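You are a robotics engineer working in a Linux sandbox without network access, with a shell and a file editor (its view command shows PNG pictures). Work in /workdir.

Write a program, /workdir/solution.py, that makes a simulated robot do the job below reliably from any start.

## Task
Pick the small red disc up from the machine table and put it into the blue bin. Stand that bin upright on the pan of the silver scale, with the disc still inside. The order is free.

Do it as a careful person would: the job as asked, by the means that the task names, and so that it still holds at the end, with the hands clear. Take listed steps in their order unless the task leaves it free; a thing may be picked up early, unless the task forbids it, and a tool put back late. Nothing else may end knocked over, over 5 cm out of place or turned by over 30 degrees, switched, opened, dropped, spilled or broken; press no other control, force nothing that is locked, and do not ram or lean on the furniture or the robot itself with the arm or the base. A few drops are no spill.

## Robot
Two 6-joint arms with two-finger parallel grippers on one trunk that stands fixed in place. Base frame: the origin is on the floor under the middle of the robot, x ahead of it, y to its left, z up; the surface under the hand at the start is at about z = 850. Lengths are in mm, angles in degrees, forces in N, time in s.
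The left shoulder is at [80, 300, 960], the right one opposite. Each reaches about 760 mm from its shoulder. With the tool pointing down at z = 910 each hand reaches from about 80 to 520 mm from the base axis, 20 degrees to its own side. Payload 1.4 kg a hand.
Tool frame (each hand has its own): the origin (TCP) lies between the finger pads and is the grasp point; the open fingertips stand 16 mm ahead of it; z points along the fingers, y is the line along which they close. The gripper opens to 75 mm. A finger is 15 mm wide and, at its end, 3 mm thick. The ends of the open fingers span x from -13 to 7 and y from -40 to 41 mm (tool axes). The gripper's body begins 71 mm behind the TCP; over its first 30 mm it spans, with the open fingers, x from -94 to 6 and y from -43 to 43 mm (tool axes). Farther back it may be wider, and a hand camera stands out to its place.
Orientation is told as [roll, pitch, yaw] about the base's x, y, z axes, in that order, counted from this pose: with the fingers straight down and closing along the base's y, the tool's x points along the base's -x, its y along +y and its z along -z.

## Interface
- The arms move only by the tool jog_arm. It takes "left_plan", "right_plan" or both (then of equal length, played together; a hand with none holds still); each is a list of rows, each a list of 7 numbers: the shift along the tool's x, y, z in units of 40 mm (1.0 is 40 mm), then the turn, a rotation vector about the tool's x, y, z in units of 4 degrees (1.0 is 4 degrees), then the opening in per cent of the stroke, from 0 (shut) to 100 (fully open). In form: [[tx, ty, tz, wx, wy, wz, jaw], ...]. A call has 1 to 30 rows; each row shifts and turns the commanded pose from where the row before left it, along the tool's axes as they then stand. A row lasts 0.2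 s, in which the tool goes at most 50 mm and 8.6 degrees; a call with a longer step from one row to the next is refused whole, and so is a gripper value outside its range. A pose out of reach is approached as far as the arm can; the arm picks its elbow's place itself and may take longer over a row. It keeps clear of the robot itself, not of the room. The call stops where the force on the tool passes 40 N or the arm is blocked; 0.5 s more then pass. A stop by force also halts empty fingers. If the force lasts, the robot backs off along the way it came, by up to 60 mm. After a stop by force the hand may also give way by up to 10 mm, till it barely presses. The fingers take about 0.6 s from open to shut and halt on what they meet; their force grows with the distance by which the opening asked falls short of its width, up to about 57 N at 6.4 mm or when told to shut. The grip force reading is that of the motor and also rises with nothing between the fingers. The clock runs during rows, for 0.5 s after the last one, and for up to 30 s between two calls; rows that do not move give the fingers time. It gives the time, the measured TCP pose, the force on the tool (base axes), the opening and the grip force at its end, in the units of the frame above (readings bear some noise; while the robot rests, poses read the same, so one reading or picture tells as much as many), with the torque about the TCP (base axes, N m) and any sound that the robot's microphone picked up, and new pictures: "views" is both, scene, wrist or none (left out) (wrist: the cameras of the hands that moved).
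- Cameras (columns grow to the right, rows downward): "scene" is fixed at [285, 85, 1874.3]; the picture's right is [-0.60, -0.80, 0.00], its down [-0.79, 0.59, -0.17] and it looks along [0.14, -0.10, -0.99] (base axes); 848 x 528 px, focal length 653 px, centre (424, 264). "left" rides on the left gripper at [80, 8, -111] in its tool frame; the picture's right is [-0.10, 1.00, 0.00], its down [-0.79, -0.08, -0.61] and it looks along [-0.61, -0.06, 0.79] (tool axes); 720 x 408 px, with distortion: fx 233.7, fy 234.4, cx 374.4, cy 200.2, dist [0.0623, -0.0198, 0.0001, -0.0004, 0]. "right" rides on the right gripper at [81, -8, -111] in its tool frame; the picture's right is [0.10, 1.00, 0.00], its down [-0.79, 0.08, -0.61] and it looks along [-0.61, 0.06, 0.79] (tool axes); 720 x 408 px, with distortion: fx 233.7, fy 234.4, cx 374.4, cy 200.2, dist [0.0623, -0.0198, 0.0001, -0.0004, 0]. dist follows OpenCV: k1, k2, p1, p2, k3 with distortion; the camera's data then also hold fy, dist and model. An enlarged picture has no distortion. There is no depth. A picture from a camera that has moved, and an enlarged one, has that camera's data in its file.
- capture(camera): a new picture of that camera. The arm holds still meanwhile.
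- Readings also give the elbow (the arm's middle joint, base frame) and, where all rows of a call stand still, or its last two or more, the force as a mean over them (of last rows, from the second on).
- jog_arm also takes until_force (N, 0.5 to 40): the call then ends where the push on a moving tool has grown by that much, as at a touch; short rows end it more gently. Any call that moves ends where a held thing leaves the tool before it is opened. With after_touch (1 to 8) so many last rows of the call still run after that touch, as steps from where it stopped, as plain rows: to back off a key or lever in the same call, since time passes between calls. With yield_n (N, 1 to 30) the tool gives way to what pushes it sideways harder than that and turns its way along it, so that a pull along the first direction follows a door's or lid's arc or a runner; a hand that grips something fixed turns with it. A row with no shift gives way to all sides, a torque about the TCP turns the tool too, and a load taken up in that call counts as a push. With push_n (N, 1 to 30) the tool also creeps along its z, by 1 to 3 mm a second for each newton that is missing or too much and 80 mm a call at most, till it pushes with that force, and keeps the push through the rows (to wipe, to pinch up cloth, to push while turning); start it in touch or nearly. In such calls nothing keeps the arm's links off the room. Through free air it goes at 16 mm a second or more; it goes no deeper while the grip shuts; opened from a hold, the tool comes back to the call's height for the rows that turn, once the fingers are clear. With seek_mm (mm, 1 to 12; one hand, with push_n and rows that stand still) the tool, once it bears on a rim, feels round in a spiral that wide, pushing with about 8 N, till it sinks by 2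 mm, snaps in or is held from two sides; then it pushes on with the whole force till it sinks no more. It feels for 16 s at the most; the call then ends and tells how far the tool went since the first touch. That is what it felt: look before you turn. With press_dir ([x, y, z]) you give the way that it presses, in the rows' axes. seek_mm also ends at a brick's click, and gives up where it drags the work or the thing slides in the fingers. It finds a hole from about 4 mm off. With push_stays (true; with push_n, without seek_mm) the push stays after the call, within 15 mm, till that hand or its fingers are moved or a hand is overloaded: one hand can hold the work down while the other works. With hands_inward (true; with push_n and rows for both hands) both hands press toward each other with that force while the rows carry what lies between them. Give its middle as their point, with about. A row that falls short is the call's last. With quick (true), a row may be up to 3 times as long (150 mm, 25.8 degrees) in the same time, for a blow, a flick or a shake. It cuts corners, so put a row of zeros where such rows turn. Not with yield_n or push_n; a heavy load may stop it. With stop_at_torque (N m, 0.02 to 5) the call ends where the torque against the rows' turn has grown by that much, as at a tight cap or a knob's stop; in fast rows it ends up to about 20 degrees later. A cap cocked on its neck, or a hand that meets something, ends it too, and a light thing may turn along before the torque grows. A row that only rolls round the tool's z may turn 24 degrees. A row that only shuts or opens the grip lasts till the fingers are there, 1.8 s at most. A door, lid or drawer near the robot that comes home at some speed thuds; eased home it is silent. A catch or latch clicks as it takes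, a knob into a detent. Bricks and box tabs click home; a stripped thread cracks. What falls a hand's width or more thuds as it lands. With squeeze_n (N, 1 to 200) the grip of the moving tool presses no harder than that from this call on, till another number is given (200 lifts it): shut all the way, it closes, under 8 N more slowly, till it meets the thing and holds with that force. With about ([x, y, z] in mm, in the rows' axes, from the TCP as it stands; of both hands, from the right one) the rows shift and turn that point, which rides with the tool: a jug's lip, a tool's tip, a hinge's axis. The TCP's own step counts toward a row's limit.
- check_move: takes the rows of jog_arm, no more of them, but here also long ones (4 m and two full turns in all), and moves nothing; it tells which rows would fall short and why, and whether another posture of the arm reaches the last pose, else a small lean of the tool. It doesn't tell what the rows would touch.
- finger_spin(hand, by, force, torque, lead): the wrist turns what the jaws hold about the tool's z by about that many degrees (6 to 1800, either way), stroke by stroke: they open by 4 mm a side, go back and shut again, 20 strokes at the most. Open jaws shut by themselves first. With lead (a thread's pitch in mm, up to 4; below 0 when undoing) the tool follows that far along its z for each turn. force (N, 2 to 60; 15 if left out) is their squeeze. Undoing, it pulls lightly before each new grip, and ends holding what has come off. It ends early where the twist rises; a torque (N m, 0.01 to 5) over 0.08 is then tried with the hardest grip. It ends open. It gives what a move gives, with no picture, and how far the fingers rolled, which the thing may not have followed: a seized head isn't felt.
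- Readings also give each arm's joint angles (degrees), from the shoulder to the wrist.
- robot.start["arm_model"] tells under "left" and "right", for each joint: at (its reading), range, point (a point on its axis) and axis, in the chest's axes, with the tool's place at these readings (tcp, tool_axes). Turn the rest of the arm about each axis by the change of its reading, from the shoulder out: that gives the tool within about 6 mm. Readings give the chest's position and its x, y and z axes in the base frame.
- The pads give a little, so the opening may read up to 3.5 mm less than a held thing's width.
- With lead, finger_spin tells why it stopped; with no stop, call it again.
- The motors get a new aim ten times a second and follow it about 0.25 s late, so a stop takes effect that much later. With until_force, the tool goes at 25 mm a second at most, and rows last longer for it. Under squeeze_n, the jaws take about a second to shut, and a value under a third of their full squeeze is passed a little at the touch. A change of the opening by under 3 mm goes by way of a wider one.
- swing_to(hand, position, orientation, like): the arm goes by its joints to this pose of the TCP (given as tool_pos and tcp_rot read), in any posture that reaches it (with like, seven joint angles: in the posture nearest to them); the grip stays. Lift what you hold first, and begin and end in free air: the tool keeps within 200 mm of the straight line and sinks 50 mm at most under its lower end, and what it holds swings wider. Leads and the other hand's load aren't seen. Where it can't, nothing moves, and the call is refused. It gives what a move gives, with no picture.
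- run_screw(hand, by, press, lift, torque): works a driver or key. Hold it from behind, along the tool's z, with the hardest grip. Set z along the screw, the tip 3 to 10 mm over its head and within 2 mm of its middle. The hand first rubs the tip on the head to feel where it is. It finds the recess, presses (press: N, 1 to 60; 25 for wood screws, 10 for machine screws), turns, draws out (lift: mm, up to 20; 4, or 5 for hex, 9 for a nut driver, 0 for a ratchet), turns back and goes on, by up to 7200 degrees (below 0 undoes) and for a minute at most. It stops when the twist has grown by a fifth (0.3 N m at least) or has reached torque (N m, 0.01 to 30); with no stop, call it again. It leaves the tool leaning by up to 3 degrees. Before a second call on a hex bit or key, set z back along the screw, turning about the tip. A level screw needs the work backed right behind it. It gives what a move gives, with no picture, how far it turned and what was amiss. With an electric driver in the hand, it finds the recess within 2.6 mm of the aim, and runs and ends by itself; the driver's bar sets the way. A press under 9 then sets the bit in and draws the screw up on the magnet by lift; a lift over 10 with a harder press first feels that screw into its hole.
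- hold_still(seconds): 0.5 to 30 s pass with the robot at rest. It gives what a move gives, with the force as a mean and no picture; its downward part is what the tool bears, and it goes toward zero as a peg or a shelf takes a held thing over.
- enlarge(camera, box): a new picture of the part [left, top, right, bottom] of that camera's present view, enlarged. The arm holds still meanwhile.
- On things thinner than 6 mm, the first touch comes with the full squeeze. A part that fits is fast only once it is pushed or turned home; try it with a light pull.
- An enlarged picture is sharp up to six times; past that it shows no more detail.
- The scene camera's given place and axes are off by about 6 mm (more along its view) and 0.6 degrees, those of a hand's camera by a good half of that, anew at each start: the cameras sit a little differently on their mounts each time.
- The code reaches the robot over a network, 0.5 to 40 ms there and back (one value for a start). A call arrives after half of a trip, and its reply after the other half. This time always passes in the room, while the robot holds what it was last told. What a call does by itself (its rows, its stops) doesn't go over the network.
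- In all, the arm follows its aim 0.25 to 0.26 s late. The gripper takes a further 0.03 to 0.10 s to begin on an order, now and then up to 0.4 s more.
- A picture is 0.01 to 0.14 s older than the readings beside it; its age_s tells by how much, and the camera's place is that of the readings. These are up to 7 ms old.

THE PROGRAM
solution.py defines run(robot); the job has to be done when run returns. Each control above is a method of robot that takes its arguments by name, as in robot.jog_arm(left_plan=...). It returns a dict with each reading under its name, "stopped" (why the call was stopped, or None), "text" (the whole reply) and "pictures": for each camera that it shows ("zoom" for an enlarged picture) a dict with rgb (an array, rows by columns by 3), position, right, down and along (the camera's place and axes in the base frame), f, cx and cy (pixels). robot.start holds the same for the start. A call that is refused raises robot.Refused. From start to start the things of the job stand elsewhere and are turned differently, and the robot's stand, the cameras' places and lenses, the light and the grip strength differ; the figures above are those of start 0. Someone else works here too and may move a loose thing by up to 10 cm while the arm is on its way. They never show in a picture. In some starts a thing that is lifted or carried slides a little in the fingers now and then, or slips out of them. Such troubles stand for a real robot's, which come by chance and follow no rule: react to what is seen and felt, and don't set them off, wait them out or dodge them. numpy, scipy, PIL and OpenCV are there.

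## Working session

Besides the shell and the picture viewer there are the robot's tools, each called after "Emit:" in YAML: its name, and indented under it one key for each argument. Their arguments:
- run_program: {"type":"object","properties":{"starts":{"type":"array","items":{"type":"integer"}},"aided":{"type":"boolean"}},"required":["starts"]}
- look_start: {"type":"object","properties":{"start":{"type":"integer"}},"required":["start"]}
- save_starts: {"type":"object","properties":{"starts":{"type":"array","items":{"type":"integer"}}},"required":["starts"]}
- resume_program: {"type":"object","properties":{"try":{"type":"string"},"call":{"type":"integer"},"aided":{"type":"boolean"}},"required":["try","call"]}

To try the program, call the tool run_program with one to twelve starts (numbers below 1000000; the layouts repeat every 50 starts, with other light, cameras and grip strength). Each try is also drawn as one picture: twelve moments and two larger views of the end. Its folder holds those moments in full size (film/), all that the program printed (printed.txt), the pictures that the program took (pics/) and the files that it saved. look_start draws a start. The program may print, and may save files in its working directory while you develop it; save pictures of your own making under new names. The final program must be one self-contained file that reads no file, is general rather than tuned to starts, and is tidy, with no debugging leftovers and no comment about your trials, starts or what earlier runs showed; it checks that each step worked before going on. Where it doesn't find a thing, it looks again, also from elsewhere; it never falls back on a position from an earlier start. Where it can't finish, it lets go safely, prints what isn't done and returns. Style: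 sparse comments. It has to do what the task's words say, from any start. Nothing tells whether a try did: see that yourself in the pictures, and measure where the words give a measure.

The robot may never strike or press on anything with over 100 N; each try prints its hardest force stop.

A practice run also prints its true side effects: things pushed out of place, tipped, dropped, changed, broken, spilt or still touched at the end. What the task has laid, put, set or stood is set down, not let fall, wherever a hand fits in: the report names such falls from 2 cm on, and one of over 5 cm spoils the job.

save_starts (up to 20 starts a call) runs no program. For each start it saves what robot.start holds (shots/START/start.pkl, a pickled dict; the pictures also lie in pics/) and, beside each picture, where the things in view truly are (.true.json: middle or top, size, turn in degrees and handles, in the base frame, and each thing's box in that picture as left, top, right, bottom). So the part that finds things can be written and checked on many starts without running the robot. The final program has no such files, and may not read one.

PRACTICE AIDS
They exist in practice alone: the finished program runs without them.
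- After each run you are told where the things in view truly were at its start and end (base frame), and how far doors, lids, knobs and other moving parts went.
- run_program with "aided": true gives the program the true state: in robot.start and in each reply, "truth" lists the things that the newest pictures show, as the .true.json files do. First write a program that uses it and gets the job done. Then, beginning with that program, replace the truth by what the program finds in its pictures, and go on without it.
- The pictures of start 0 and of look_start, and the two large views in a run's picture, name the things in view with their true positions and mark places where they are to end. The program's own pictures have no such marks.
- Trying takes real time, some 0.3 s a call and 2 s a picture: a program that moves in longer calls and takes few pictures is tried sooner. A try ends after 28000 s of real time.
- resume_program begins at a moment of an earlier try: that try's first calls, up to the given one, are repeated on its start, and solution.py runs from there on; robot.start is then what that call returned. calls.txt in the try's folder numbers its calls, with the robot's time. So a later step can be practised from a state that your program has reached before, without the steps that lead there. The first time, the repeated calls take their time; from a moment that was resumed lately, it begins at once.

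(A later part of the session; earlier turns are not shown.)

```bash
cd /workdir; ls; ls src dev runs; wc -l src/* dev/dbg.py; cat dev/mk.sh; cat dev/dbg.py
```

```text
dev
pics
runs
shots
solution.py
src
src_v0
start0
dev:
bad.py
binv.py
dbg.py
e1.py
e2.py
e3.py
e4.py
e5.py
e6.py
fitshape.py
grip.py
inner.py
mk.sh
mont.py
mp.py
ov.py
ovfit.py
ratio.py
summ.py
t_plan.py
t_reach.py
t_scale.py
t_vis.py
tips0.py
xlib.py

runs:
003_start0
004_start0
004_start15
005_start0
006_start11
007_start29
008_start11
008_start17
009_start0
009_start13
009_start18
009_start25
009_start26
009_start30
009_start39
009_start5
010_start11
010_start23
011_start0
011_start1
011_start2
011_start3
011_start4
011_start6
012_start10
012_start12
012_start13
012_start14
012_start15
012_start7
012_start8
012_start9

src:
a_geom.py
b_plan.py
c_vision.py
d_hand.py
e_job.py
  201 src/a_geom.py
  218 src/b_plan.py
  258 src/c_vision.py
  284 src/d_hand.py
  218 src/e_job.py
   14 dev/dbg.py
 1193 total
#!/bin/bash
cd /workdir; cat src/a_geom.py src/b_plan.py src/c_vision.py src/d_hand.py dev/dbg.py "$@" > solution.py

np.set_printoptions(suppress=True,precision=1,linewidth=200,floatmode='fixed')
STD={'stopped','text','time_s','pictures','truth','chest position','chest axes'}|{h+'_'+k for h in HANDS for k in('tool_pos','tcp_rot','force','moment','opening','grasp_force','joint angles','elbow')}
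def log(*a):
    with open('log.txt','a') as f: print(*a,file=f)
def true_layout(truth):
    d={x['name']:x for x in truth}
    P=lambda n:pose(*d[n]['centre'][:2],d[n]['foot_top_z'][0],d[n]['yaw'] if n=='blue bin' else 0)
    p=d['parts scale pan']
    return Layout(P('blue bin'),pose(*p['top'],p['yaw']+90),P('red disc'),[P('black disc')] if 'black disc' in d else [])
def lean_of(T): return Rotation.from_matrix(T[:3, :3] @ pose(yaw=-yaw_of(T))[:3, :3]).as_rotvec(degrees=True)[:2]
def keep(view,edge,fit,kind='bin'):
    import pickle
    with open('fits.pkl','ab') as f: pickle.dump((view.origin,view.axes,view.f,view.centre,edge[::3].astype(np.float32),fit.pose,fit.match,kind),f)
```

```bash
cd /workdir; cat src/a_geom.py src/b_plan.py
```

```text
"""Puts the red disc into the blue bin and stands the bin on the pan of the scale.

The scene camera gives the layout, a hand's camera gives the last centimetres,
and the next step is always chosen from a fresh look at the table.
Poses are 4x4 matrices; lengths are in mm and angles in degrees.
"""
import copy
import itertools
from dataclasses import dataclass, replace

import cv2
import numpy as np
from scipy.ndimage import map_coordinates
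from scipy.optimize import least_squares, minimize
from scipy.spatial.transform import Rotation

HANDS = {"left": 1, "right": -1}
TABLE_Z = 850.0
PAN_Z = TABLE_Z + 18
STROKE = 75.0
DISC_RADIUS = 20.0
BIN_RIM, BIN_FLOOR = 76.0, 3.0
FINGERS_DOWN = np.diag([-1.0, 1.0, -1.0, 1.0])


class Retry(Exception):
    """A step did not work; the table has to be looked at anew."""


# ---------------------------------------------------------------- geometry

def pose(x=0, y=0, z=0, yaw=0, pitch=0, roll=0):
    values = np.stack(np.broadcast_arrays(x, y, z, roll, pitch, yaw), -1).astype(float)
    flat = values.reshape(-1, 6)
    out = np.tile(np.eye(4), (len(flat), 1, 1))
    out[:, :3, :3] = Rotation.from_euler("xyz", flat[:, 3:], degrees=True).as_matrix()
    out[:, :3, 3] = flat[:, :3]
    return out.reshape(values.shape[:-1] + (4, 4))


def tool(x=0, y=0, z=0, yaw=0, tilt=0, roll=0):
    """A tool pose; tilt swings the fingers from straight down toward the heading yaw."""
    return pose(x, y, z, yaw, -np.asarray(tilt), roll) @ FINGERS_DOWN


def apply(T, points):
    return np.asarray(points, float) @ np.swapaxes(T[..., :3, :3], -1, -2) + T[..., None, :3, 3]


def shifted(T, by):
    by = np.asarray(by, float)
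    step = np.zeros(by.shape[:-1] + (4, 4))
    step[..., :3, 3] = by
    return T + step


def turned(T, rotvec):
    """T turned about its own origin by a rotation vector in base axes."""
    out = T.copy()
    out[..., :3, :3] = Rotation.from_rotvec(rotvec, degrees=True).as_matrix() @ T[..., :3, :3]
    return out


def turn_between(A, B):
    return Rotation.from_matrix(B[:3, :3] @ A[:3, :3].T).as_rotvec(degrees=True)


def yaw_of(T):
    return np.degrees(np.arctan2(T[..., 1, 0], T[..., 0, 0]))


def tilt_of(T):
    return np.degrees(np.arccos(np.clip(T[..., 2, 2], -1, 1)))


def apart(A, B):
    return np.linalg.norm(A[..., :2, 3] - B[..., :2, 3], axis=-1)


def wrap(angle, period=360):
    return (angle + period / 2) % period - period / 2


def grid(*axes):
    return np.array(list(itertools.product(*axes)), float).T


def prism(x0, x1, profile):
    return np.array([(x, y, z) for x in (x0, x1) for y, z in profile], float)


def ring(radius, z, count=48):
    a = np.linspace(0, 2 * np.pi, count, endpoint=False)
    return np.stack([radius * np.cos(a), radius * np.sin(a), np.full(count, float(z))], 1)


def chain(corners, spacing=9.0):
    corners = np.asarray(corners, float)
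    return np.vstack([np.linspace(a, b, int(np.linalg.norm(b - a) / spacing) + 1, endpoint=False)
                      for a, b in zip(corners, np.roll(corners, -1, 0))])


def box_distance(points, low, high):
    q = np.maximum(np.asarray(low) - points, points - np.asarray(high))
    return np.linalg.norm(np.maximum(q, 0), axis=-1) + np.minimum(q.max(-1), 0)


# ---------------------------------------------------------------- shapes
# The bin's origin is under its middle, with the low front toward -y.
# The scale's origin is in the middle of the pan, with the display toward -x.

def bin_pieces():
    side = [prism(43, 45.7, [(59.5, 0), (59.5, 75.5), (-52, 75.5), (-66, 42), (-66, 11), (-43, 0)]),
            prism(43, 52, [(66.5, 75.5), (66.5, 65.5), (-55.5, 65.5), (-52, 75.5)]),
            prism(43, 49.8, [(-52, 75.5), (-66, 42), (-62, 42), (-44, 65.5)])]
    return side + [piece * [-1, 1, 1] for piece in side] + [
        prism(-45.7, 45.7, [(59.5, 0), (59.5, 75.5), (57.5, 75.5), (57.5, 0)]),
        prism(-52, 52, [(66.5, 75.5), (66.5, 65.5), (57.5, 65.5), (57.5, 75.5)]),
        prism(-45.7, 45.7, [(59.5, 0), (59.5, 40), (-66.5, 40), (-66.5, 11), (-43, 0)]),
        prism(-50, 50, [(-44, 0), (-44, 3), (56, 3), (56, 0)])]


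BIN = bin_pieces()
BIN_BOX = (-52.5, -66.5, 0), (52.5, 66.5, BIN_RIM)
BIN_OUTLINE = chain([(-52.5, -66.5, 0), (52.5, -66.5, 0), (52.5, 66.5, 0), (-52.5, 66.5, 0)], 15)
DISC = [np.vstack([ring(20, 0.4), ring(20, 4.0), ring(19.2, 5.0)])]
SCALE_BOX = (-128, -85, -18), (92, 85, 0)


def hand_points(opening):
    """Points along the edges of the fingers, the gripper's body and its camera."""
    profile = chain([(7, 16), (-6, 16), (-43, -29), (-63, -44), (-94, -52), (-94, -64), (7, -64)])
    thickness = np.interp(profile[:, 1], [-48, -5, 16], [26, 8, 3])
    fingers = [np.stack([profile[:, 0], side * (opening / 2 + t), profile[:, 1]], 1)
               for side in (1, -1) for t in (0 * thickness, thickness)]
    body = chain([(8, -43, -68), (8, 43, -68), (-94, 43, -68), (-94, -43, -68)], 15)
    camera = grid((72, 102), (-20, 20), (-104, -134)).T
    stalk = np.linspace((0, 0, -116), (72, 0, -116), 5)
    return np.vstack(fingers + [body, camera, stalk])


def bin_distance(points):
    x, y, z = np.moveaxis(points, -1, 0)
    walls = np.minimum(43 - abs(x), 57.5 - y)
    tub = np.minimum(y + 62, (z - BIN_FLOOR) * 0.9 + (y + 39) * 0.45)
    cavity = np.minimum(walls, np.maximum(tub, z - 42))
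    return np.maximum(box_distance(points, *BIN_BOX), cavity)


def disc_distance(points):
    radial = np.linalg.norm(points[..., :2], axis=-1) - DISC_RADIUS
    return np.maximum(radial, points[..., 2] - 5)


def scale_distance(points):
    return box_distance(points, *SCALE_BOX)


def clearance(poses, points, distance, where):
    return distance(apply(np.linalg.inv(where) @ poses, points)).min(-1)


# ---------------------------------------------------------------- reach

def shoulder(hand):
    return np.array([60.0, 300.0 * HANDS[hand], 960.0])


def heading(hand, T):
    x, y, _ = T[:3, 3] - shoulder(hand)
    return np.degrees(np.arctan2(y, x))


def reach(hand, T):
    """How far a pose stays inside the arm's limits, in mm; a degree of a joint counts as 2 mm."""
    upper, fore, wrist, palm, offset = 264.0, 252.2, 73.9, 166.4, 44.0
    x, z = T[..., :3, 0], T[..., :3, 2]
    joint = T[..., :3, 3] - palm * z - offset * x - shoulder(hand)
    out = joint * [1, 1, 0]
    radius = np.linalg.norm(out, axis=-1)
    out = out / radius[..., None]
    up = np.array([0.0, 0.0, 1.0])
    pitch = np.arctan2((z * out).sum(-1), -z[..., 2])
    sideways = np.arcsin(np.clip((z * np.cross(up, out)).sum(-1), -1, 1))
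    r, h = radius - 20 - wrist * np.sin(pitch), joint[..., 2] + wrist * np.cos(pitch)
    span = np.hypot(r, h)
    elbow = np.arccos(np.clip((span ** 2 - upper ** 2 - fore ** 2) / (2 * upper * fore), -1, 1))
    lift = np.arctan2(r, h) - np.arctan2(fore * np.sin(elbow), upper + fore * np.cos(elbow))
    bend = np.degrees(np.pi - pitch - lift - elbow) - 13.75
    rest = -(out * np.cos(pitch)[..., None] + up * np.sin(pitch)[..., None])
    roll = np.degrees(np.arccos(np.clip((x * rest).sum(-1), -1, 1)))
    angles = np.minimum.reduce([88 - abs(bend), 118 - roll, 80 - np.degrees(abs(sideways)), 150 - np.degrees(elbow)])
    return np.minimum(upper + fore - span, 2 * angles)


def leaned(hand, T, margin=12.0):
    """The pose with the fingers swung outward just enough to be within reach."""
    out = (T[:3, 3] - shoulder(hand)) * [1, 1, 0]
    axis = np.cross(out, [0, 0, 1]) / np.linalg.norm(out)
    options = turned(np.tile(T, (61, 1, 1)), np.arange(61.0)[:, None] * axis)
    return options[np.argmax(np.minimum(reach(hand, options), margin))]


# ---------------------------------------------------------------- planning
# Every choice is the cheapest of many candidates; an impossible one costs infinity.

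PICK_OPENING, RELEASE_OPENING, WALL_OPENING = 68.0, 48.0, 56.0
RELEASE_HEIGHT = 5.0
CARRY_HEIGHT = 42.0
FREE_DEPTH = 50.0  # the machine begins this far behind the middle of the pan


@dataclass
class Layout:
    bin: np.ndarray = None
    scale: np.ndarray = None
    disc: np.ndarray = None
    others: tuple = ()

    def disc_in_bin(self):
        x, y, _ = apply(np.linalg.inv(self.bin), [self.disc[:3, 3]])[0]
        return abs(x) < 45 and -64 < y < 59

    def bin_on_pan(self, slack=24):
        return apart(self.bin, self.scale) < slack and tilt_of(self.bin) < 6


@dataclass
class Choice:
    cost: float = np.inf
    hand: "Hand" = None
    grip: np.ndarray = None
    goal: np.ndarray = None


def cheapest(choices):
    return min(choices, key=lambda choice: choice.cost, default=Choice())


def shortfall(value, least, wanted):
    """0 at the wanted value or over it, 1 at the least, infinite below that."""
    return np.where(value < least, np.inf, np.clip((wanted - value) / (wanted - least), 0, 1) ** 2)


def reach_cost(hand, T):
    return 4 * shortfall(hand.reach(T), 6, 35)


def pad_zone(tilt):
    """From where to where the fingertips can pinch the disc's rim, counted ahead of their lowest corner."""
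    slope = np.tan(np.radians(tilt))
    return 1 - 4 * slope, 1 + np.minimum(13, 4 / slope)


def tips_at(x, y, z, yaw, tilt, roll=0):
    """Tool poses that pinch the disc at x, y with the fingertips' lowest corner at height z."""
    T = tool(0, 0, 0, yaw, tilt, roll)
    corners = apply(T, grid((7, -6), (-23, 23), (16,)).T)
    ahead = np.mean(pad_zone(tilt), 0)
    pinch = apply(T, [(7, 0, 16)])[..., 0, :] + pose(yaw=yaw)[..., :3, 0] * ahead[..., None]
    return shifted(T, np.stack(np.broadcast_arrays(x - pinch[..., 0], y - pinch[..., 1], z - corners[..., 2].min(-1)), -1))


def room_cost(T, points, layout):
    """The cost of coming close to the table with the camera, or to another thing with any part."""
    cost = shortfall(apply(T, points[points[:, 0] > 60])[..., 2].min(-1) - TABLE_Z, 14, 35)
    near = [(bin_distance, layout.bin, 9, 30), (scale_distance, layout.scale, 6, 20)]
    for distance, where, least, wanted in near + [(disc_distance, other, 5, 18) for other in layout.others]:
        cost = cost + 2 * shortfall(clearance(T, points, distance, where), least, wanted)
    return cost


def plan_pick(hand, layout):
    """How this hand best takes the disc; the grip is given in base axes from the disc's foot."""
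    yaw, tilt = grid(range(-170, 171, 10), range(10, 46, 5))
    grips = tips_at(0, 0, 0, yaw, tilt)
    T = shifted(grips, layout.disc[:3, 3])
    cost = reach_cost(hand, T) + ((tilt - 14) / 16) ** 2 + (wrap(yaw - heading(hand.name, layout.disc)) / 90) ** 2
    within = np.isfinite(cost)
    points = hand_points(PICK_OPENING)
    cost[within] += np.max([room_cost(T[within] @ pose(z=-back), points, layout) for back in (0, 30, 60, 90)], 0)
    return Choice(cost.min(), hand, grips[cost.argmin()])


def release_poses():
    """For each attitude of the hand, the roomiest place to put the disc down in the bin."""
    points = hand_points(RELEASE_OPENING)
    x, y = grid(np.arange(-14, 15, 2), np.arange(-16, 31, 7.5))
    poses, costs = [], []
    for yaw, tilt, roll in grid((0, 180), (15, 20, 25, 30), range(-24, 25, 8)).T:
        T = tips_at(x, y, BIN_FLOOR + RELEASE_HEIGHT, yaw, tilt, roll)
        room = bin_distance(apply(T, points[points[:, 2] < -5])).min(-1)
        best = np.argmax(np.minimum(room, 23 - abs(x)) - 0.01 * abs(y - 5))
        poses.append(T[best])
        costs.append(3 * shortfall(room[best], 5, 11) + (roll / 24) ** 2)
    return np.array(poses), np.array(costs)


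RELEASES, RELEASE_COSTS = release_poses()


def release_costs(hand, bins):
    T = bins[..., None, :, :] @ RELEASES
    return RELEASE_COSTS + reach_cost(hand, T) + shortfall(hand.reach(shifted(T, [0, 0, 40])), 0, 20)


def plan_release(hand, bin_pose):
    cost = release_costs(hand, bin_pose)
    return Choice(cost.min(), hand, RELEASES[cost.argmin()])


def plan_disc(hands, layout):
    """Picking the disc and putting it into the bin; the goal is the release in the bin's frame."""
    choices = []
    for hand in hands:
        release = plan_release(hand, layout.bin)
        if np.isfinite(release.cost):
            pick = plan_pick(hand, layout)
            choices.append(Choice(pick.cost + release.cost, hand, pick.grip, release.grip))
    return cheapest(choices)


def wall_grips():
    """The ways to pinch a side wall or the back wall of the bin, in the bin's frame."""
    wall, along, way, tilt = grid((-1, 0, 1), (-36, -18, 0, 18, 36), (0, 180), range(10, 76, 5))
    side = wall != 0
    depth = 12 - 4 * np.clip((tilt - 45) / 25, 0, 1)
    T = tool(np.where(side, 47.5 * wall, along * 0.5), np.where(side, along, 62), BIN_RIM - depth, way + 90 * side, tilt)
    points = hand_points(WALL_OPENING)
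    room = np.min([bin_distance(apply(T @ pose(z=-back), points)).min(-1) for back in (0, 25, 50)], 0)
    cost = shortfall(room, 8, 16) + ((tilt - 22) / 28) ** 2 + 1.5 * (along / 36) ** 2 + 0.5 * ~side
    return T[np.isfinite(cost)], cost[np.isfinite(cost)]


WALL_GRIPS, WALL_GRIP_COSTS = wall_grips()


def holding_costs(hand, bins):
    """For each pose of the bin and each grip, the cost of holding it there and at carrying height."""
    T = bins[..., None, :, :] @ WALL_GRIPS
    lifted = shifted(T, np.multiply.outer(TABLE_Z + CARRY_HEIGHT - bins[..., None, 2, 3], [0, 0, 1]))
    camera = apply(T, [(102, 0, -104), (102, 0, -134)])[..., 2].min(-1) - TABLE_Z
    return (reach_cost(hand, T) + shortfall(hand.reach(lifted), 2, 20) + shortfall(camera, 12, 35)
            + shortfall(hand.reach(T @ pose(z=-50)), 4, 20))


def plan_carries(hands, starts, goals, goal_costs):
    """For each start, the best way to carry the bin from there to one of the goals."""
    best = [Choice() for _ in starts]
    for hand in hands:
        taking = holding_costs(hand, starts) + WALL_GRIP_COSTS
        leaving = holding_costs(hand, goals) + goal_costs[:, None]
        for i, start in enumerate(starts):
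            cost = taking[i] + leaving + (wrap(yaw_of(goals) - yaw_of(start))[:, None] / 110) ** 2
            if cost.size and cost.min() < best[i].cost:
                goal, grip = np.unravel_index(cost.argmin(), cost.shape)
                best[i] = Choice(cost.min(), hand, WALL_GRIPS[grip], goals[goal])
    return best


def pan_places(scale):
    """Poses of the bin on the pan; those in its middle and square to it cost least."""
    nearer, side, yaw = grid((0, 9, 18), (-1, 1), range(0, 360, 15))
    way = np.array([shoulder("left"), shoulder("right")])[(side < 0).astype(int)] - scale[:3, 3]
    way = way * [1, 1, 0] / np.linalg.norm(way[:, :2], axis=1, keepdims=True)
    return shifted(scale @ pose(yaw=yaw), way * nearer[:, None]), (nearer / 9) ** 2 + (wrap(yaw, 90) / 30) ** 2


def table_places(layout):
    """Free poses of the bin between the things, where there is sure to be table."""
    to_scale = np.linalg.inv(layout.scale)
    here = to_scale @ layout.bin
    taken = np.vstack([apply(here, BIN_OUTLINE), apply(to_scale @ layout.disc, ring(DISC_RADIUS, 0)), SCALE_BOX])
    dx, dy, yaw = grid(range(-140, 141, 35), range(-140, 141, 35), range(0, 360, 15))
    places = pose(here[0, 3] + dx, here[1, 3] + dy, TABLE_Z - PAN_Z, yaw)
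    outlines = apply(places, BIN_OUTLINE)[..., :2]
    inside = np.minimum(outlines - taken[:, :2].min(0), taken[:, :2].max(0) - outlines).min((1, 2))
    cost = shortfall(inside, -20, 5) + shortfall(FREE_DEPTH - outlines[..., 0].max(1), 0, 20) + np.hypot(dx, dy) / 150
    places = layout.scale @ places
    cost += 2 * shortfall(clearance(places, BIN_OUTLINE, scale_distance, layout.scale), 15, 35)
    for thing in [*layout.others] + [layout.disc] * (not layout.disc_in_bin()):
        cost += 2 * shortfall(box_distance(apply(np.linalg.inv(places), [thing[:3, 3]])[:, 0], *BIN_BOX), 40, 70)
    return places[np.isfinite(cost)], cost[np.isfinite(cost)]


def plan_next(hands, layout):
    """The next step, as "disc" or "bin" and how; the bin is set down on the way where that makes the rest easier."""
    pans, pan_costs = pan_places(layout.scale)
    direct = plan_carries(hands, layout.bin[None], pans, pan_costs)[0]
    if layout.disc_in_bin():
        step, total = ("bin", direct), direct.cost
    else:
        step = "disc", plan_disc(hands, layout)
        total = step[1].cost + (0 if layout.bin_on_pan() else min(direct.cost, 25))
    extra_step = 4.0
    if total < 2 * extra_step:
        return step

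    places, costs = table_places(layout)
    costs += [min(choice.cost, 25) for choice in plan_carries(hands, places, pans, pan_costs)]
    if layout.disc_in_bin():
        staged = plan_carries(hands, layout.bin[None], places[costs < 25], costs[costs < 25])[0]
    else:
        places, costs = np.vstack([places, pans]), np.r_[costs, pan_costs - extra_step / 2]
        bare = replace(layout, bin=pose(z=-1000))
        hoped = np.min([plan_pick(hand, bare).cost + release_costs(hand, places).min(-1) for hand in hands], 0)
        for _ in range(25):
            staged = plan_carries(hands, layout.bin[None], places, costs + hoped)[0]
            if not np.isfinite(staged.cost):
                break
            same = (places == staged.goal).all((1, 2))
            exact = plan_disc(hands, replace(layout, bin=staged.goal)).cost
            if exact <= hoped[same].min() + 0.3:
                break
            hoped[same] = exact
        else:
            staged = Choice()
    log("   direct %.1f staged %.1f" % (total, staged.cost))
    return ("bin", staged) if staged.cost + extra_step < total else step
```

```bash
cd /workdir; cat src/c_vision.py
```

```text
# ---------------------------------------------------------------- vision

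class View:
    """An undistorted picture with its camera."""

    def __init__(self, picture, offset=0.0):
        self.rgb = np.asarray(picture["rgb"])
        self.origin = np.asarray(picture["position"], float) + offset
        self.axes = np.array([picture["right"], picture["down"], picture["along"]], float)
        self.f = float(picture["f"])
        self.centre = np.array([picture["cx"], picture["cy"]]) - 0.5

    def moved(self, motion):
        view = copy.copy(self)
        view.origin, view.axes = apply(motion, [self.origin])[0], self.axes @ motion[:3, :3].T
        return view

    def project(self, points):
        p = (np.asarray(points, float) - self.origin) @ self.axes.T
        return self.centre + self.f * p[..., :2] / np.maximum(p[..., 2:], 1.0)

    def on_level(self, pixel, z):
        ray = np.append((np.asarray(pixel) - self.centre) / self.f, 1.0) @ self.axes
        return self.origin + ray * (z - self.origin[2]) / ray[2]

    def mm_per_pixel(self, point):
        return max((point - self.origin) @ self.axes[2], 1.0) / self.f

    def sample(self, points):
        pixels = self.project(points).astype(np.float32)
        return cv2.remap(self.rgb, pixels[..., 0], pixels[..., 1], cv2.INTER_LINEAR, borderMode=cv2.BORDER_REPLICATE)

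    def from_above(self, frame, half_size, step):
        """The xy plane of a frame, with rows along x and columns along y."""
        x, y = np.meshgrid(*[np.arange(-h, h + step / 2, step) for h in half_size], indexing="ij")
        return self.sample(apply(frame, np.stack([x, y, 0 * x], -1)))


RED, BLUE = 0, 2


def purity(rgb, channel):
    smooth = cv2.GaussianBlur(rgb.astype(np.float32), (0, 0), 0.8)
    return (smooth[..., channel] - np.delete(smooth, channel, -1).max(-1)) / (smooth[..., channel] + 6)


def colour_mask(rgb, channel):
    mask = purity(rgb, channel) > 0.42
    if channel == RED:
        red, green, blue = np.moveaxis(rgb.astype(float), -1, 0)
        mask &= green - blue < 0.3 * (red - blue)
    return cv2.morphologyEx(mask.astype(np.uint8), cv2.MORPH_CLOSE, np.ones((3, 3), np.uint8))


def blobs(view, channel, z):
    """Patches of a colour as (area in mm2, middle on the level z), the largest first."""
    _, _, stats, middles = cv2.connectedComponentsWithStats(colour_mask(view.rgb, channel))
    found = []
    for pixels, middle in zip(stats[1:, cv2.CC_STAT_AREA], middles[1:]):
        point = view.on_level(middle, z)
        if pixels >= 10 and 200 < point[0] < 950 and abs(point[1]) < 750:
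            found.append((pixels * view.mm_per_pixel(point) ** 2, point))
    return sorted(found, key=lambda blob: -blob[0])


def colour_edge(view, channel):
    """Sub-pixel points on the sharp outer border of a colour."""
    level, mask = purity(view.rgb, channel), colour_mask(view.rgb, channel)
    contours = cv2.findContours(mask, cv2.RETR_EXTERNAL, cv2.CHAIN_APPROX_NONE)[0]
    largest = max(map(cv2.contourArea, contours), default=0)
    steps = np.arange(-4, 4.1, 0.5)
    edges = [np.zeros((0, 2))]
    for contour in contours:
        if cv2.contourArea(contour) < max(200, 0.04 * largest):
            continue
        points = contour[:, 0].astype(float)
        normals = (np.roll(points, -4, 0) - np.roll(points, 4, 0))[:, ::-1] * [-1, 1]
        normals /= np.linalg.norm(normals, axis=1, keepdims=True) + 1e-9
        across = points[:, None] + normals[:, None] * steps[:, None]
        profile = map_coordinates(level, [across[..., 1], across[..., 0]], order=1, mode="nearest")
        inner, outer = profile[:, :3].mean(1, keepdims=True), profile[:, -3:].mean(1, keepdims=True)
        outer = np.maximum(outer, -0.1)
        offset = np.clip((profile - outer) / np.maximum(inner - outer, 1e-3), 0, 1).sum(1, keepdims=True) * 0.5 - 4.25
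        inside = ((points > 4) & (points < np.array(mask.shape[::-1]) - 5)).all(1)
        edges.append((points + normals * offset)[inside & (inner - outer > 0.25)[:, 0]])
    return np.vstack(edges)


def convex_part(edge, within):
    """The points that lie near the convex hull of them all."""
    if len(edge) < 3:
        return edge
    hull = cv2.convexHull(edge.astype(np.float32))
    return edge[np.array([cv2.pointPolygonTest(hull, point, True) for point in edge.tolist()]) < within]


def outline_distance(view, pieces, T, pixels):
    """Signed distance in pixels from the outline of a union of convex pieces."""
    distance = np.full(len(pixels), np.inf)
    for piece in pieces:
        corners = view.project(apply(T, piece))
        hull = corners[cv2.convexHull(corners.astype(np.float32), returnPoints=False)[:, 0]]
        normals = (np.roll(hull, -1, 0) - hull)[:, ::-1] * [1, -1]
        normals /= np.linalg.norm(normals, axis=1, keepdims=True) + 1e-9
        distance = np.minimum(distance, (pixels @ normals.T - (hull * normals).sum(1)).max(1))
    return distance


@dataclass
class Fit:
    pose: np.ndarray
    match: float = 0.0
    length: float = 0.0


def fit_outline(view, pieces, edge, guess, spread, scales=(8, 2, 0.6)):
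    """Moves a shape till its outline lies on the edge; spread is the doubt in the guess (xy, z, tilt, yaw)."""
    if len(edge) < 40:
        return Fit(guess)
    size = view.mm_per_pixel(guess[:3, 3])
    sample = edge[np.linspace(0, len(edge) - 1, 200).astype(int)]
    doubt = np.repeat(spread, (2, 1, 2, 1))

    def moved(x):
        return turned(shifted(guess, x[:3]), x[3:])

    def residuals(x, scale):
        miss = outline_distance(view, pieces, moved(x), sample) * size / scale
        return np.r_[np.sign(miss) * np.sqrt(np.log1p(miss ** 2)), x / doubt]

    x = np.zeros(6)
    for scale in scales:
        x = least_squares(residuals, x, args=(scale,), ftol=1e-3, xtol=1e-4, max_nfev=25).x
    miss = outline_distance(view, pieces, moved(x), sample) * size
    match = np.mean(np.exp(-0.5 * (miss / 0.8) ** 2))
    return Fit(moved(x), match, match * len(edge) * size)


def onto_level(view, T, z):
    """The pose slid along the line of sight to the height z."""
    return shifted(T, view.on_level(view.project(T[:3, 3]), z) - T[:3, 3])


def dark_discs(view):
    """Dark round things of the red disc's size on the table."""
    step, frame, half = 2.0, pose(550, 0, TABLE_Z + 4), np.array([300, 560])
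    top = view.from_above(frame, half, step).max(-1).astype(np.float32)
    inner = cv2.dilate(top, cv2.getStructuringElement(cv2.MORPH_ELLIPSE, (15, 15)))
    around = np.sort([np.roll(top, np.round(p[:2] / step).astype(int), (0, 1)) for p in ring(27, 0, 16)], 0)[4]
    middles = cv2.connectedComponentsWithStats((inner < 0.65 * around).astype(np.uint8))[3][1:, ::-1] * step - half
    return [shifted(frame, [*middle, -4]) for middle in middles if (abs(middle) < half - 30).all()]


def scale_marks():
    """Points with normals on the scale's outline, its display and its button."""
    def rounded(middle, half, radius, spacing):
        a = np.radians(np.arange(0, 360, 15) + 7.5)
        arc = np.stack([np.cos(a), np.sin(a)], 1)
        points = chain(middle + np.sign(arc) * (np.array(half) - radius) + radius * arc, spacing)
        normals = (np.roll(points, -1, 0) - np.roll(points, 1, 0))[:, ::-1] * [1, -1]
        return points, normals / np.linalg.norm(normals, axis=1, keepdims=True)

    return rounded((-18, 0), (109.3, 84.3), 18, 4), rounded((-104, 0), (12, 30), 1, 4), rounded((-104, -55), (9, 9), 9, 4)


SCALE_OUTLINE, SCALE_DISPLAY, SCALE_BUTTON = scale_marks()
PAN_POINTS = grid(range(-75, 60, 12), range(-66, 67, 12)).T


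class EdgeMap:
    """The edges on the level of the pan around a point, as directions of doubled angle."""

    def __init__(self, view, middle, half_size, step, blur):
        self.step, self.corner = step, np.asarray(middle[:2]) - half_size
        top = view.from_above(pose(middle[0], middle[1], PAN_Z), half_size, step)
        dx, dy = np.gradient(cv2.GaussianBlur(np.log(top.astype(np.float32).mean(-1) + 15), (0, 0), 0.6))
        weight = 1 / (dx ** 2 + dy ** 2 + 0.025 ** 2)
        self.field = [cv2.GaussianBlur(part * weight, (0, 0), blur) for part in (dx ** 2 - dy ** 2, 2 * dx * dy)]
        bare = 1 - cv2.dilate(colour_mask(top, BLUE), np.ones((7, 7), np.uint8))
        self.clutter = cv2.GaussianBlur(((dx ** 2 + dy ** 2) * weight * bare) ** 2, (0, 0), 6 / step)

    def at(self, image, points):
        return map_coordinates(image, np.moveaxis((points - self.corner) / self.step, -1, 0), order=1, mode="nearest")

    def support(self, marks, x, y, yaw):
        turn = pose(yaw=yaw)[:2, :2]
        points, (nx, ny) = marks[0] @ turn.T + [x, y], turn @ marks[1].T
        return np.mean(self.at(self.field[0], points) * (nx ** 2 - ny ** 2) + self.at(self.field[1], points) * 2 * nx * ny)

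    def score(self, place):
        clutter = self.at(self.clutter, PAN_POINTS @ pose(yaw=place[2])[:2, :2].T + place[:2]).mean()
        return sum(weight * self.support(marks, *place)
                   for weight, marks in ((0.6, SCALE_OUTLINE), (0.2, SCALE_DISPLAY), (0.2, SCALE_BUTTON))) - clutter

    def refine(self, place, size):
        simplex = np.vstack([place, place + np.diag([size, size, size / 2])])
        best = minimize(lambda p: -self.score(p), place, method="Nelder-Mead",
                        options={"initial_simplex": simplex, "xatol": 0.2, "fatol": 1e-3})
        return -best.fun, best.x


def scale_guesses(view):
    """Scores and places (x, y, yaw) where the picture may show the scale, the likeliest first."""
    edges = EdgeMap(view, (600, 0), (400, 660), 2.0, 1.2)
    middle, reach_px = np.array([-18.0, 0.0]), 72
    clutter = cv2.blur(edges.clutter, (55, 55))[reach_px:-reach_px, reach_px:-reach_px]
    peaks = []
    for yaw in range(0, 180, 4):
        turn = pose(yaw=yaw)[:2, :2]
        cells = tuple(np.round((SCALE_OUTLINE[0] - middle) @ turn.T / edges.step).astype(int).T + reach_px)
        nx, ny = turn @ SCALE_OUTLINE[1].T
        response = -0.7 * clutter
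        for field, weights in zip(edges.field, (nx ** 2 - ny ** 2, 2 * nx * ny)):
            kernel = np.zeros((2 * reach_px + 1,) * 2, np.float32)
            np.add.at(kernel, cells, weights / len(weights))
            response = response + cv2.matchTemplate(field, kernel, cv2.TM_CCORR)
        for cell in np.argwhere((response == cv2.dilate(response, np.ones((9, 9), np.uint8))) & (response > 0.1)):
            peaks.append((response[tuple(cell)], edges.corner + (cell + reach_px) * edges.step, yaw))
    places = [np.append(centre - pose(yaw=yaw + flip)[:2, :2] @ middle, yaw + flip)
              for _, centre, yaw in sorted(peaks, key=lambda peak: -peak[0])[:40] for flip in (0, 180)]
    places = sorted(places, key=lambda place: -edges.score(place))[:6]
    return sorted((edges.refine(place, 3) for place in places), key=lambda fit: -fit[0])


def find_scale(view, last=None):
    """The scale's pose, or None; where it was last seen, less of it needs to show."""
    fits = [fit for fit in scale_guesses(view)[:1] if fit[0] > 0.28]
    if last is not None:
        fit = EdgeMap(view, last[:3, 3], (190, 190), 2.0, 1.2).refine(np.append(last[:2, 3], yaw_of(last)), 2)
        fits += [fit] * bool(fit[0] > 0.15)
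    log('scale', [('%.2f' % score, place) for score, place in fits])
    if not fits:
        return None
    x, y, yaw = max(fits, key=lambda fit: fit[0])[1]
    return pose(x, y, PAN_Z, yaw)


def fingertips(view, tcp, opening):
    """Where the two fingertips show on the plane of the fingers' straight edge, or None."""
    step, tips = 0.2, []
    for side in (-1, 1):
        y, z = np.meshgrid(side * (opening / 2 + 1) + np.arange(-20, 20, step), np.arange(-18, 28, step))
        rgb = view.sample(apply(tcp, np.stack([np.full_like(y, 7), y, z], -1))).astype(float)
        patch = rgb.max(-1) + 2 * np.maximum(np.ptp(rgb, axis=-1) - 15, 0)
        dark, light = np.percentile(patch[:40], 15), np.percentile(patch[130:], 30)
        _, labels = cv2.connectedComponents((patch < (dark + light) / 2).astype(np.uint8))
        top = labels[0][labels[0] > 0]
        if light < 1.6 * dark or not len(top):
            return None
        finger = labels == np.bincount(top).argmax()
        widths = finger.sum(1) * step
        end = np.flatnonzero(widths > 1.2).max()
        if not (90 < end < len(widths) - 10 and widths[end - 8] < 6 and 4 < widths[end - 50] < 13):
            return None
        tips.append((7, y[end - 8][finger[end - 8]].mean(), z[end, 0]))
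    return np.array(tips)
```

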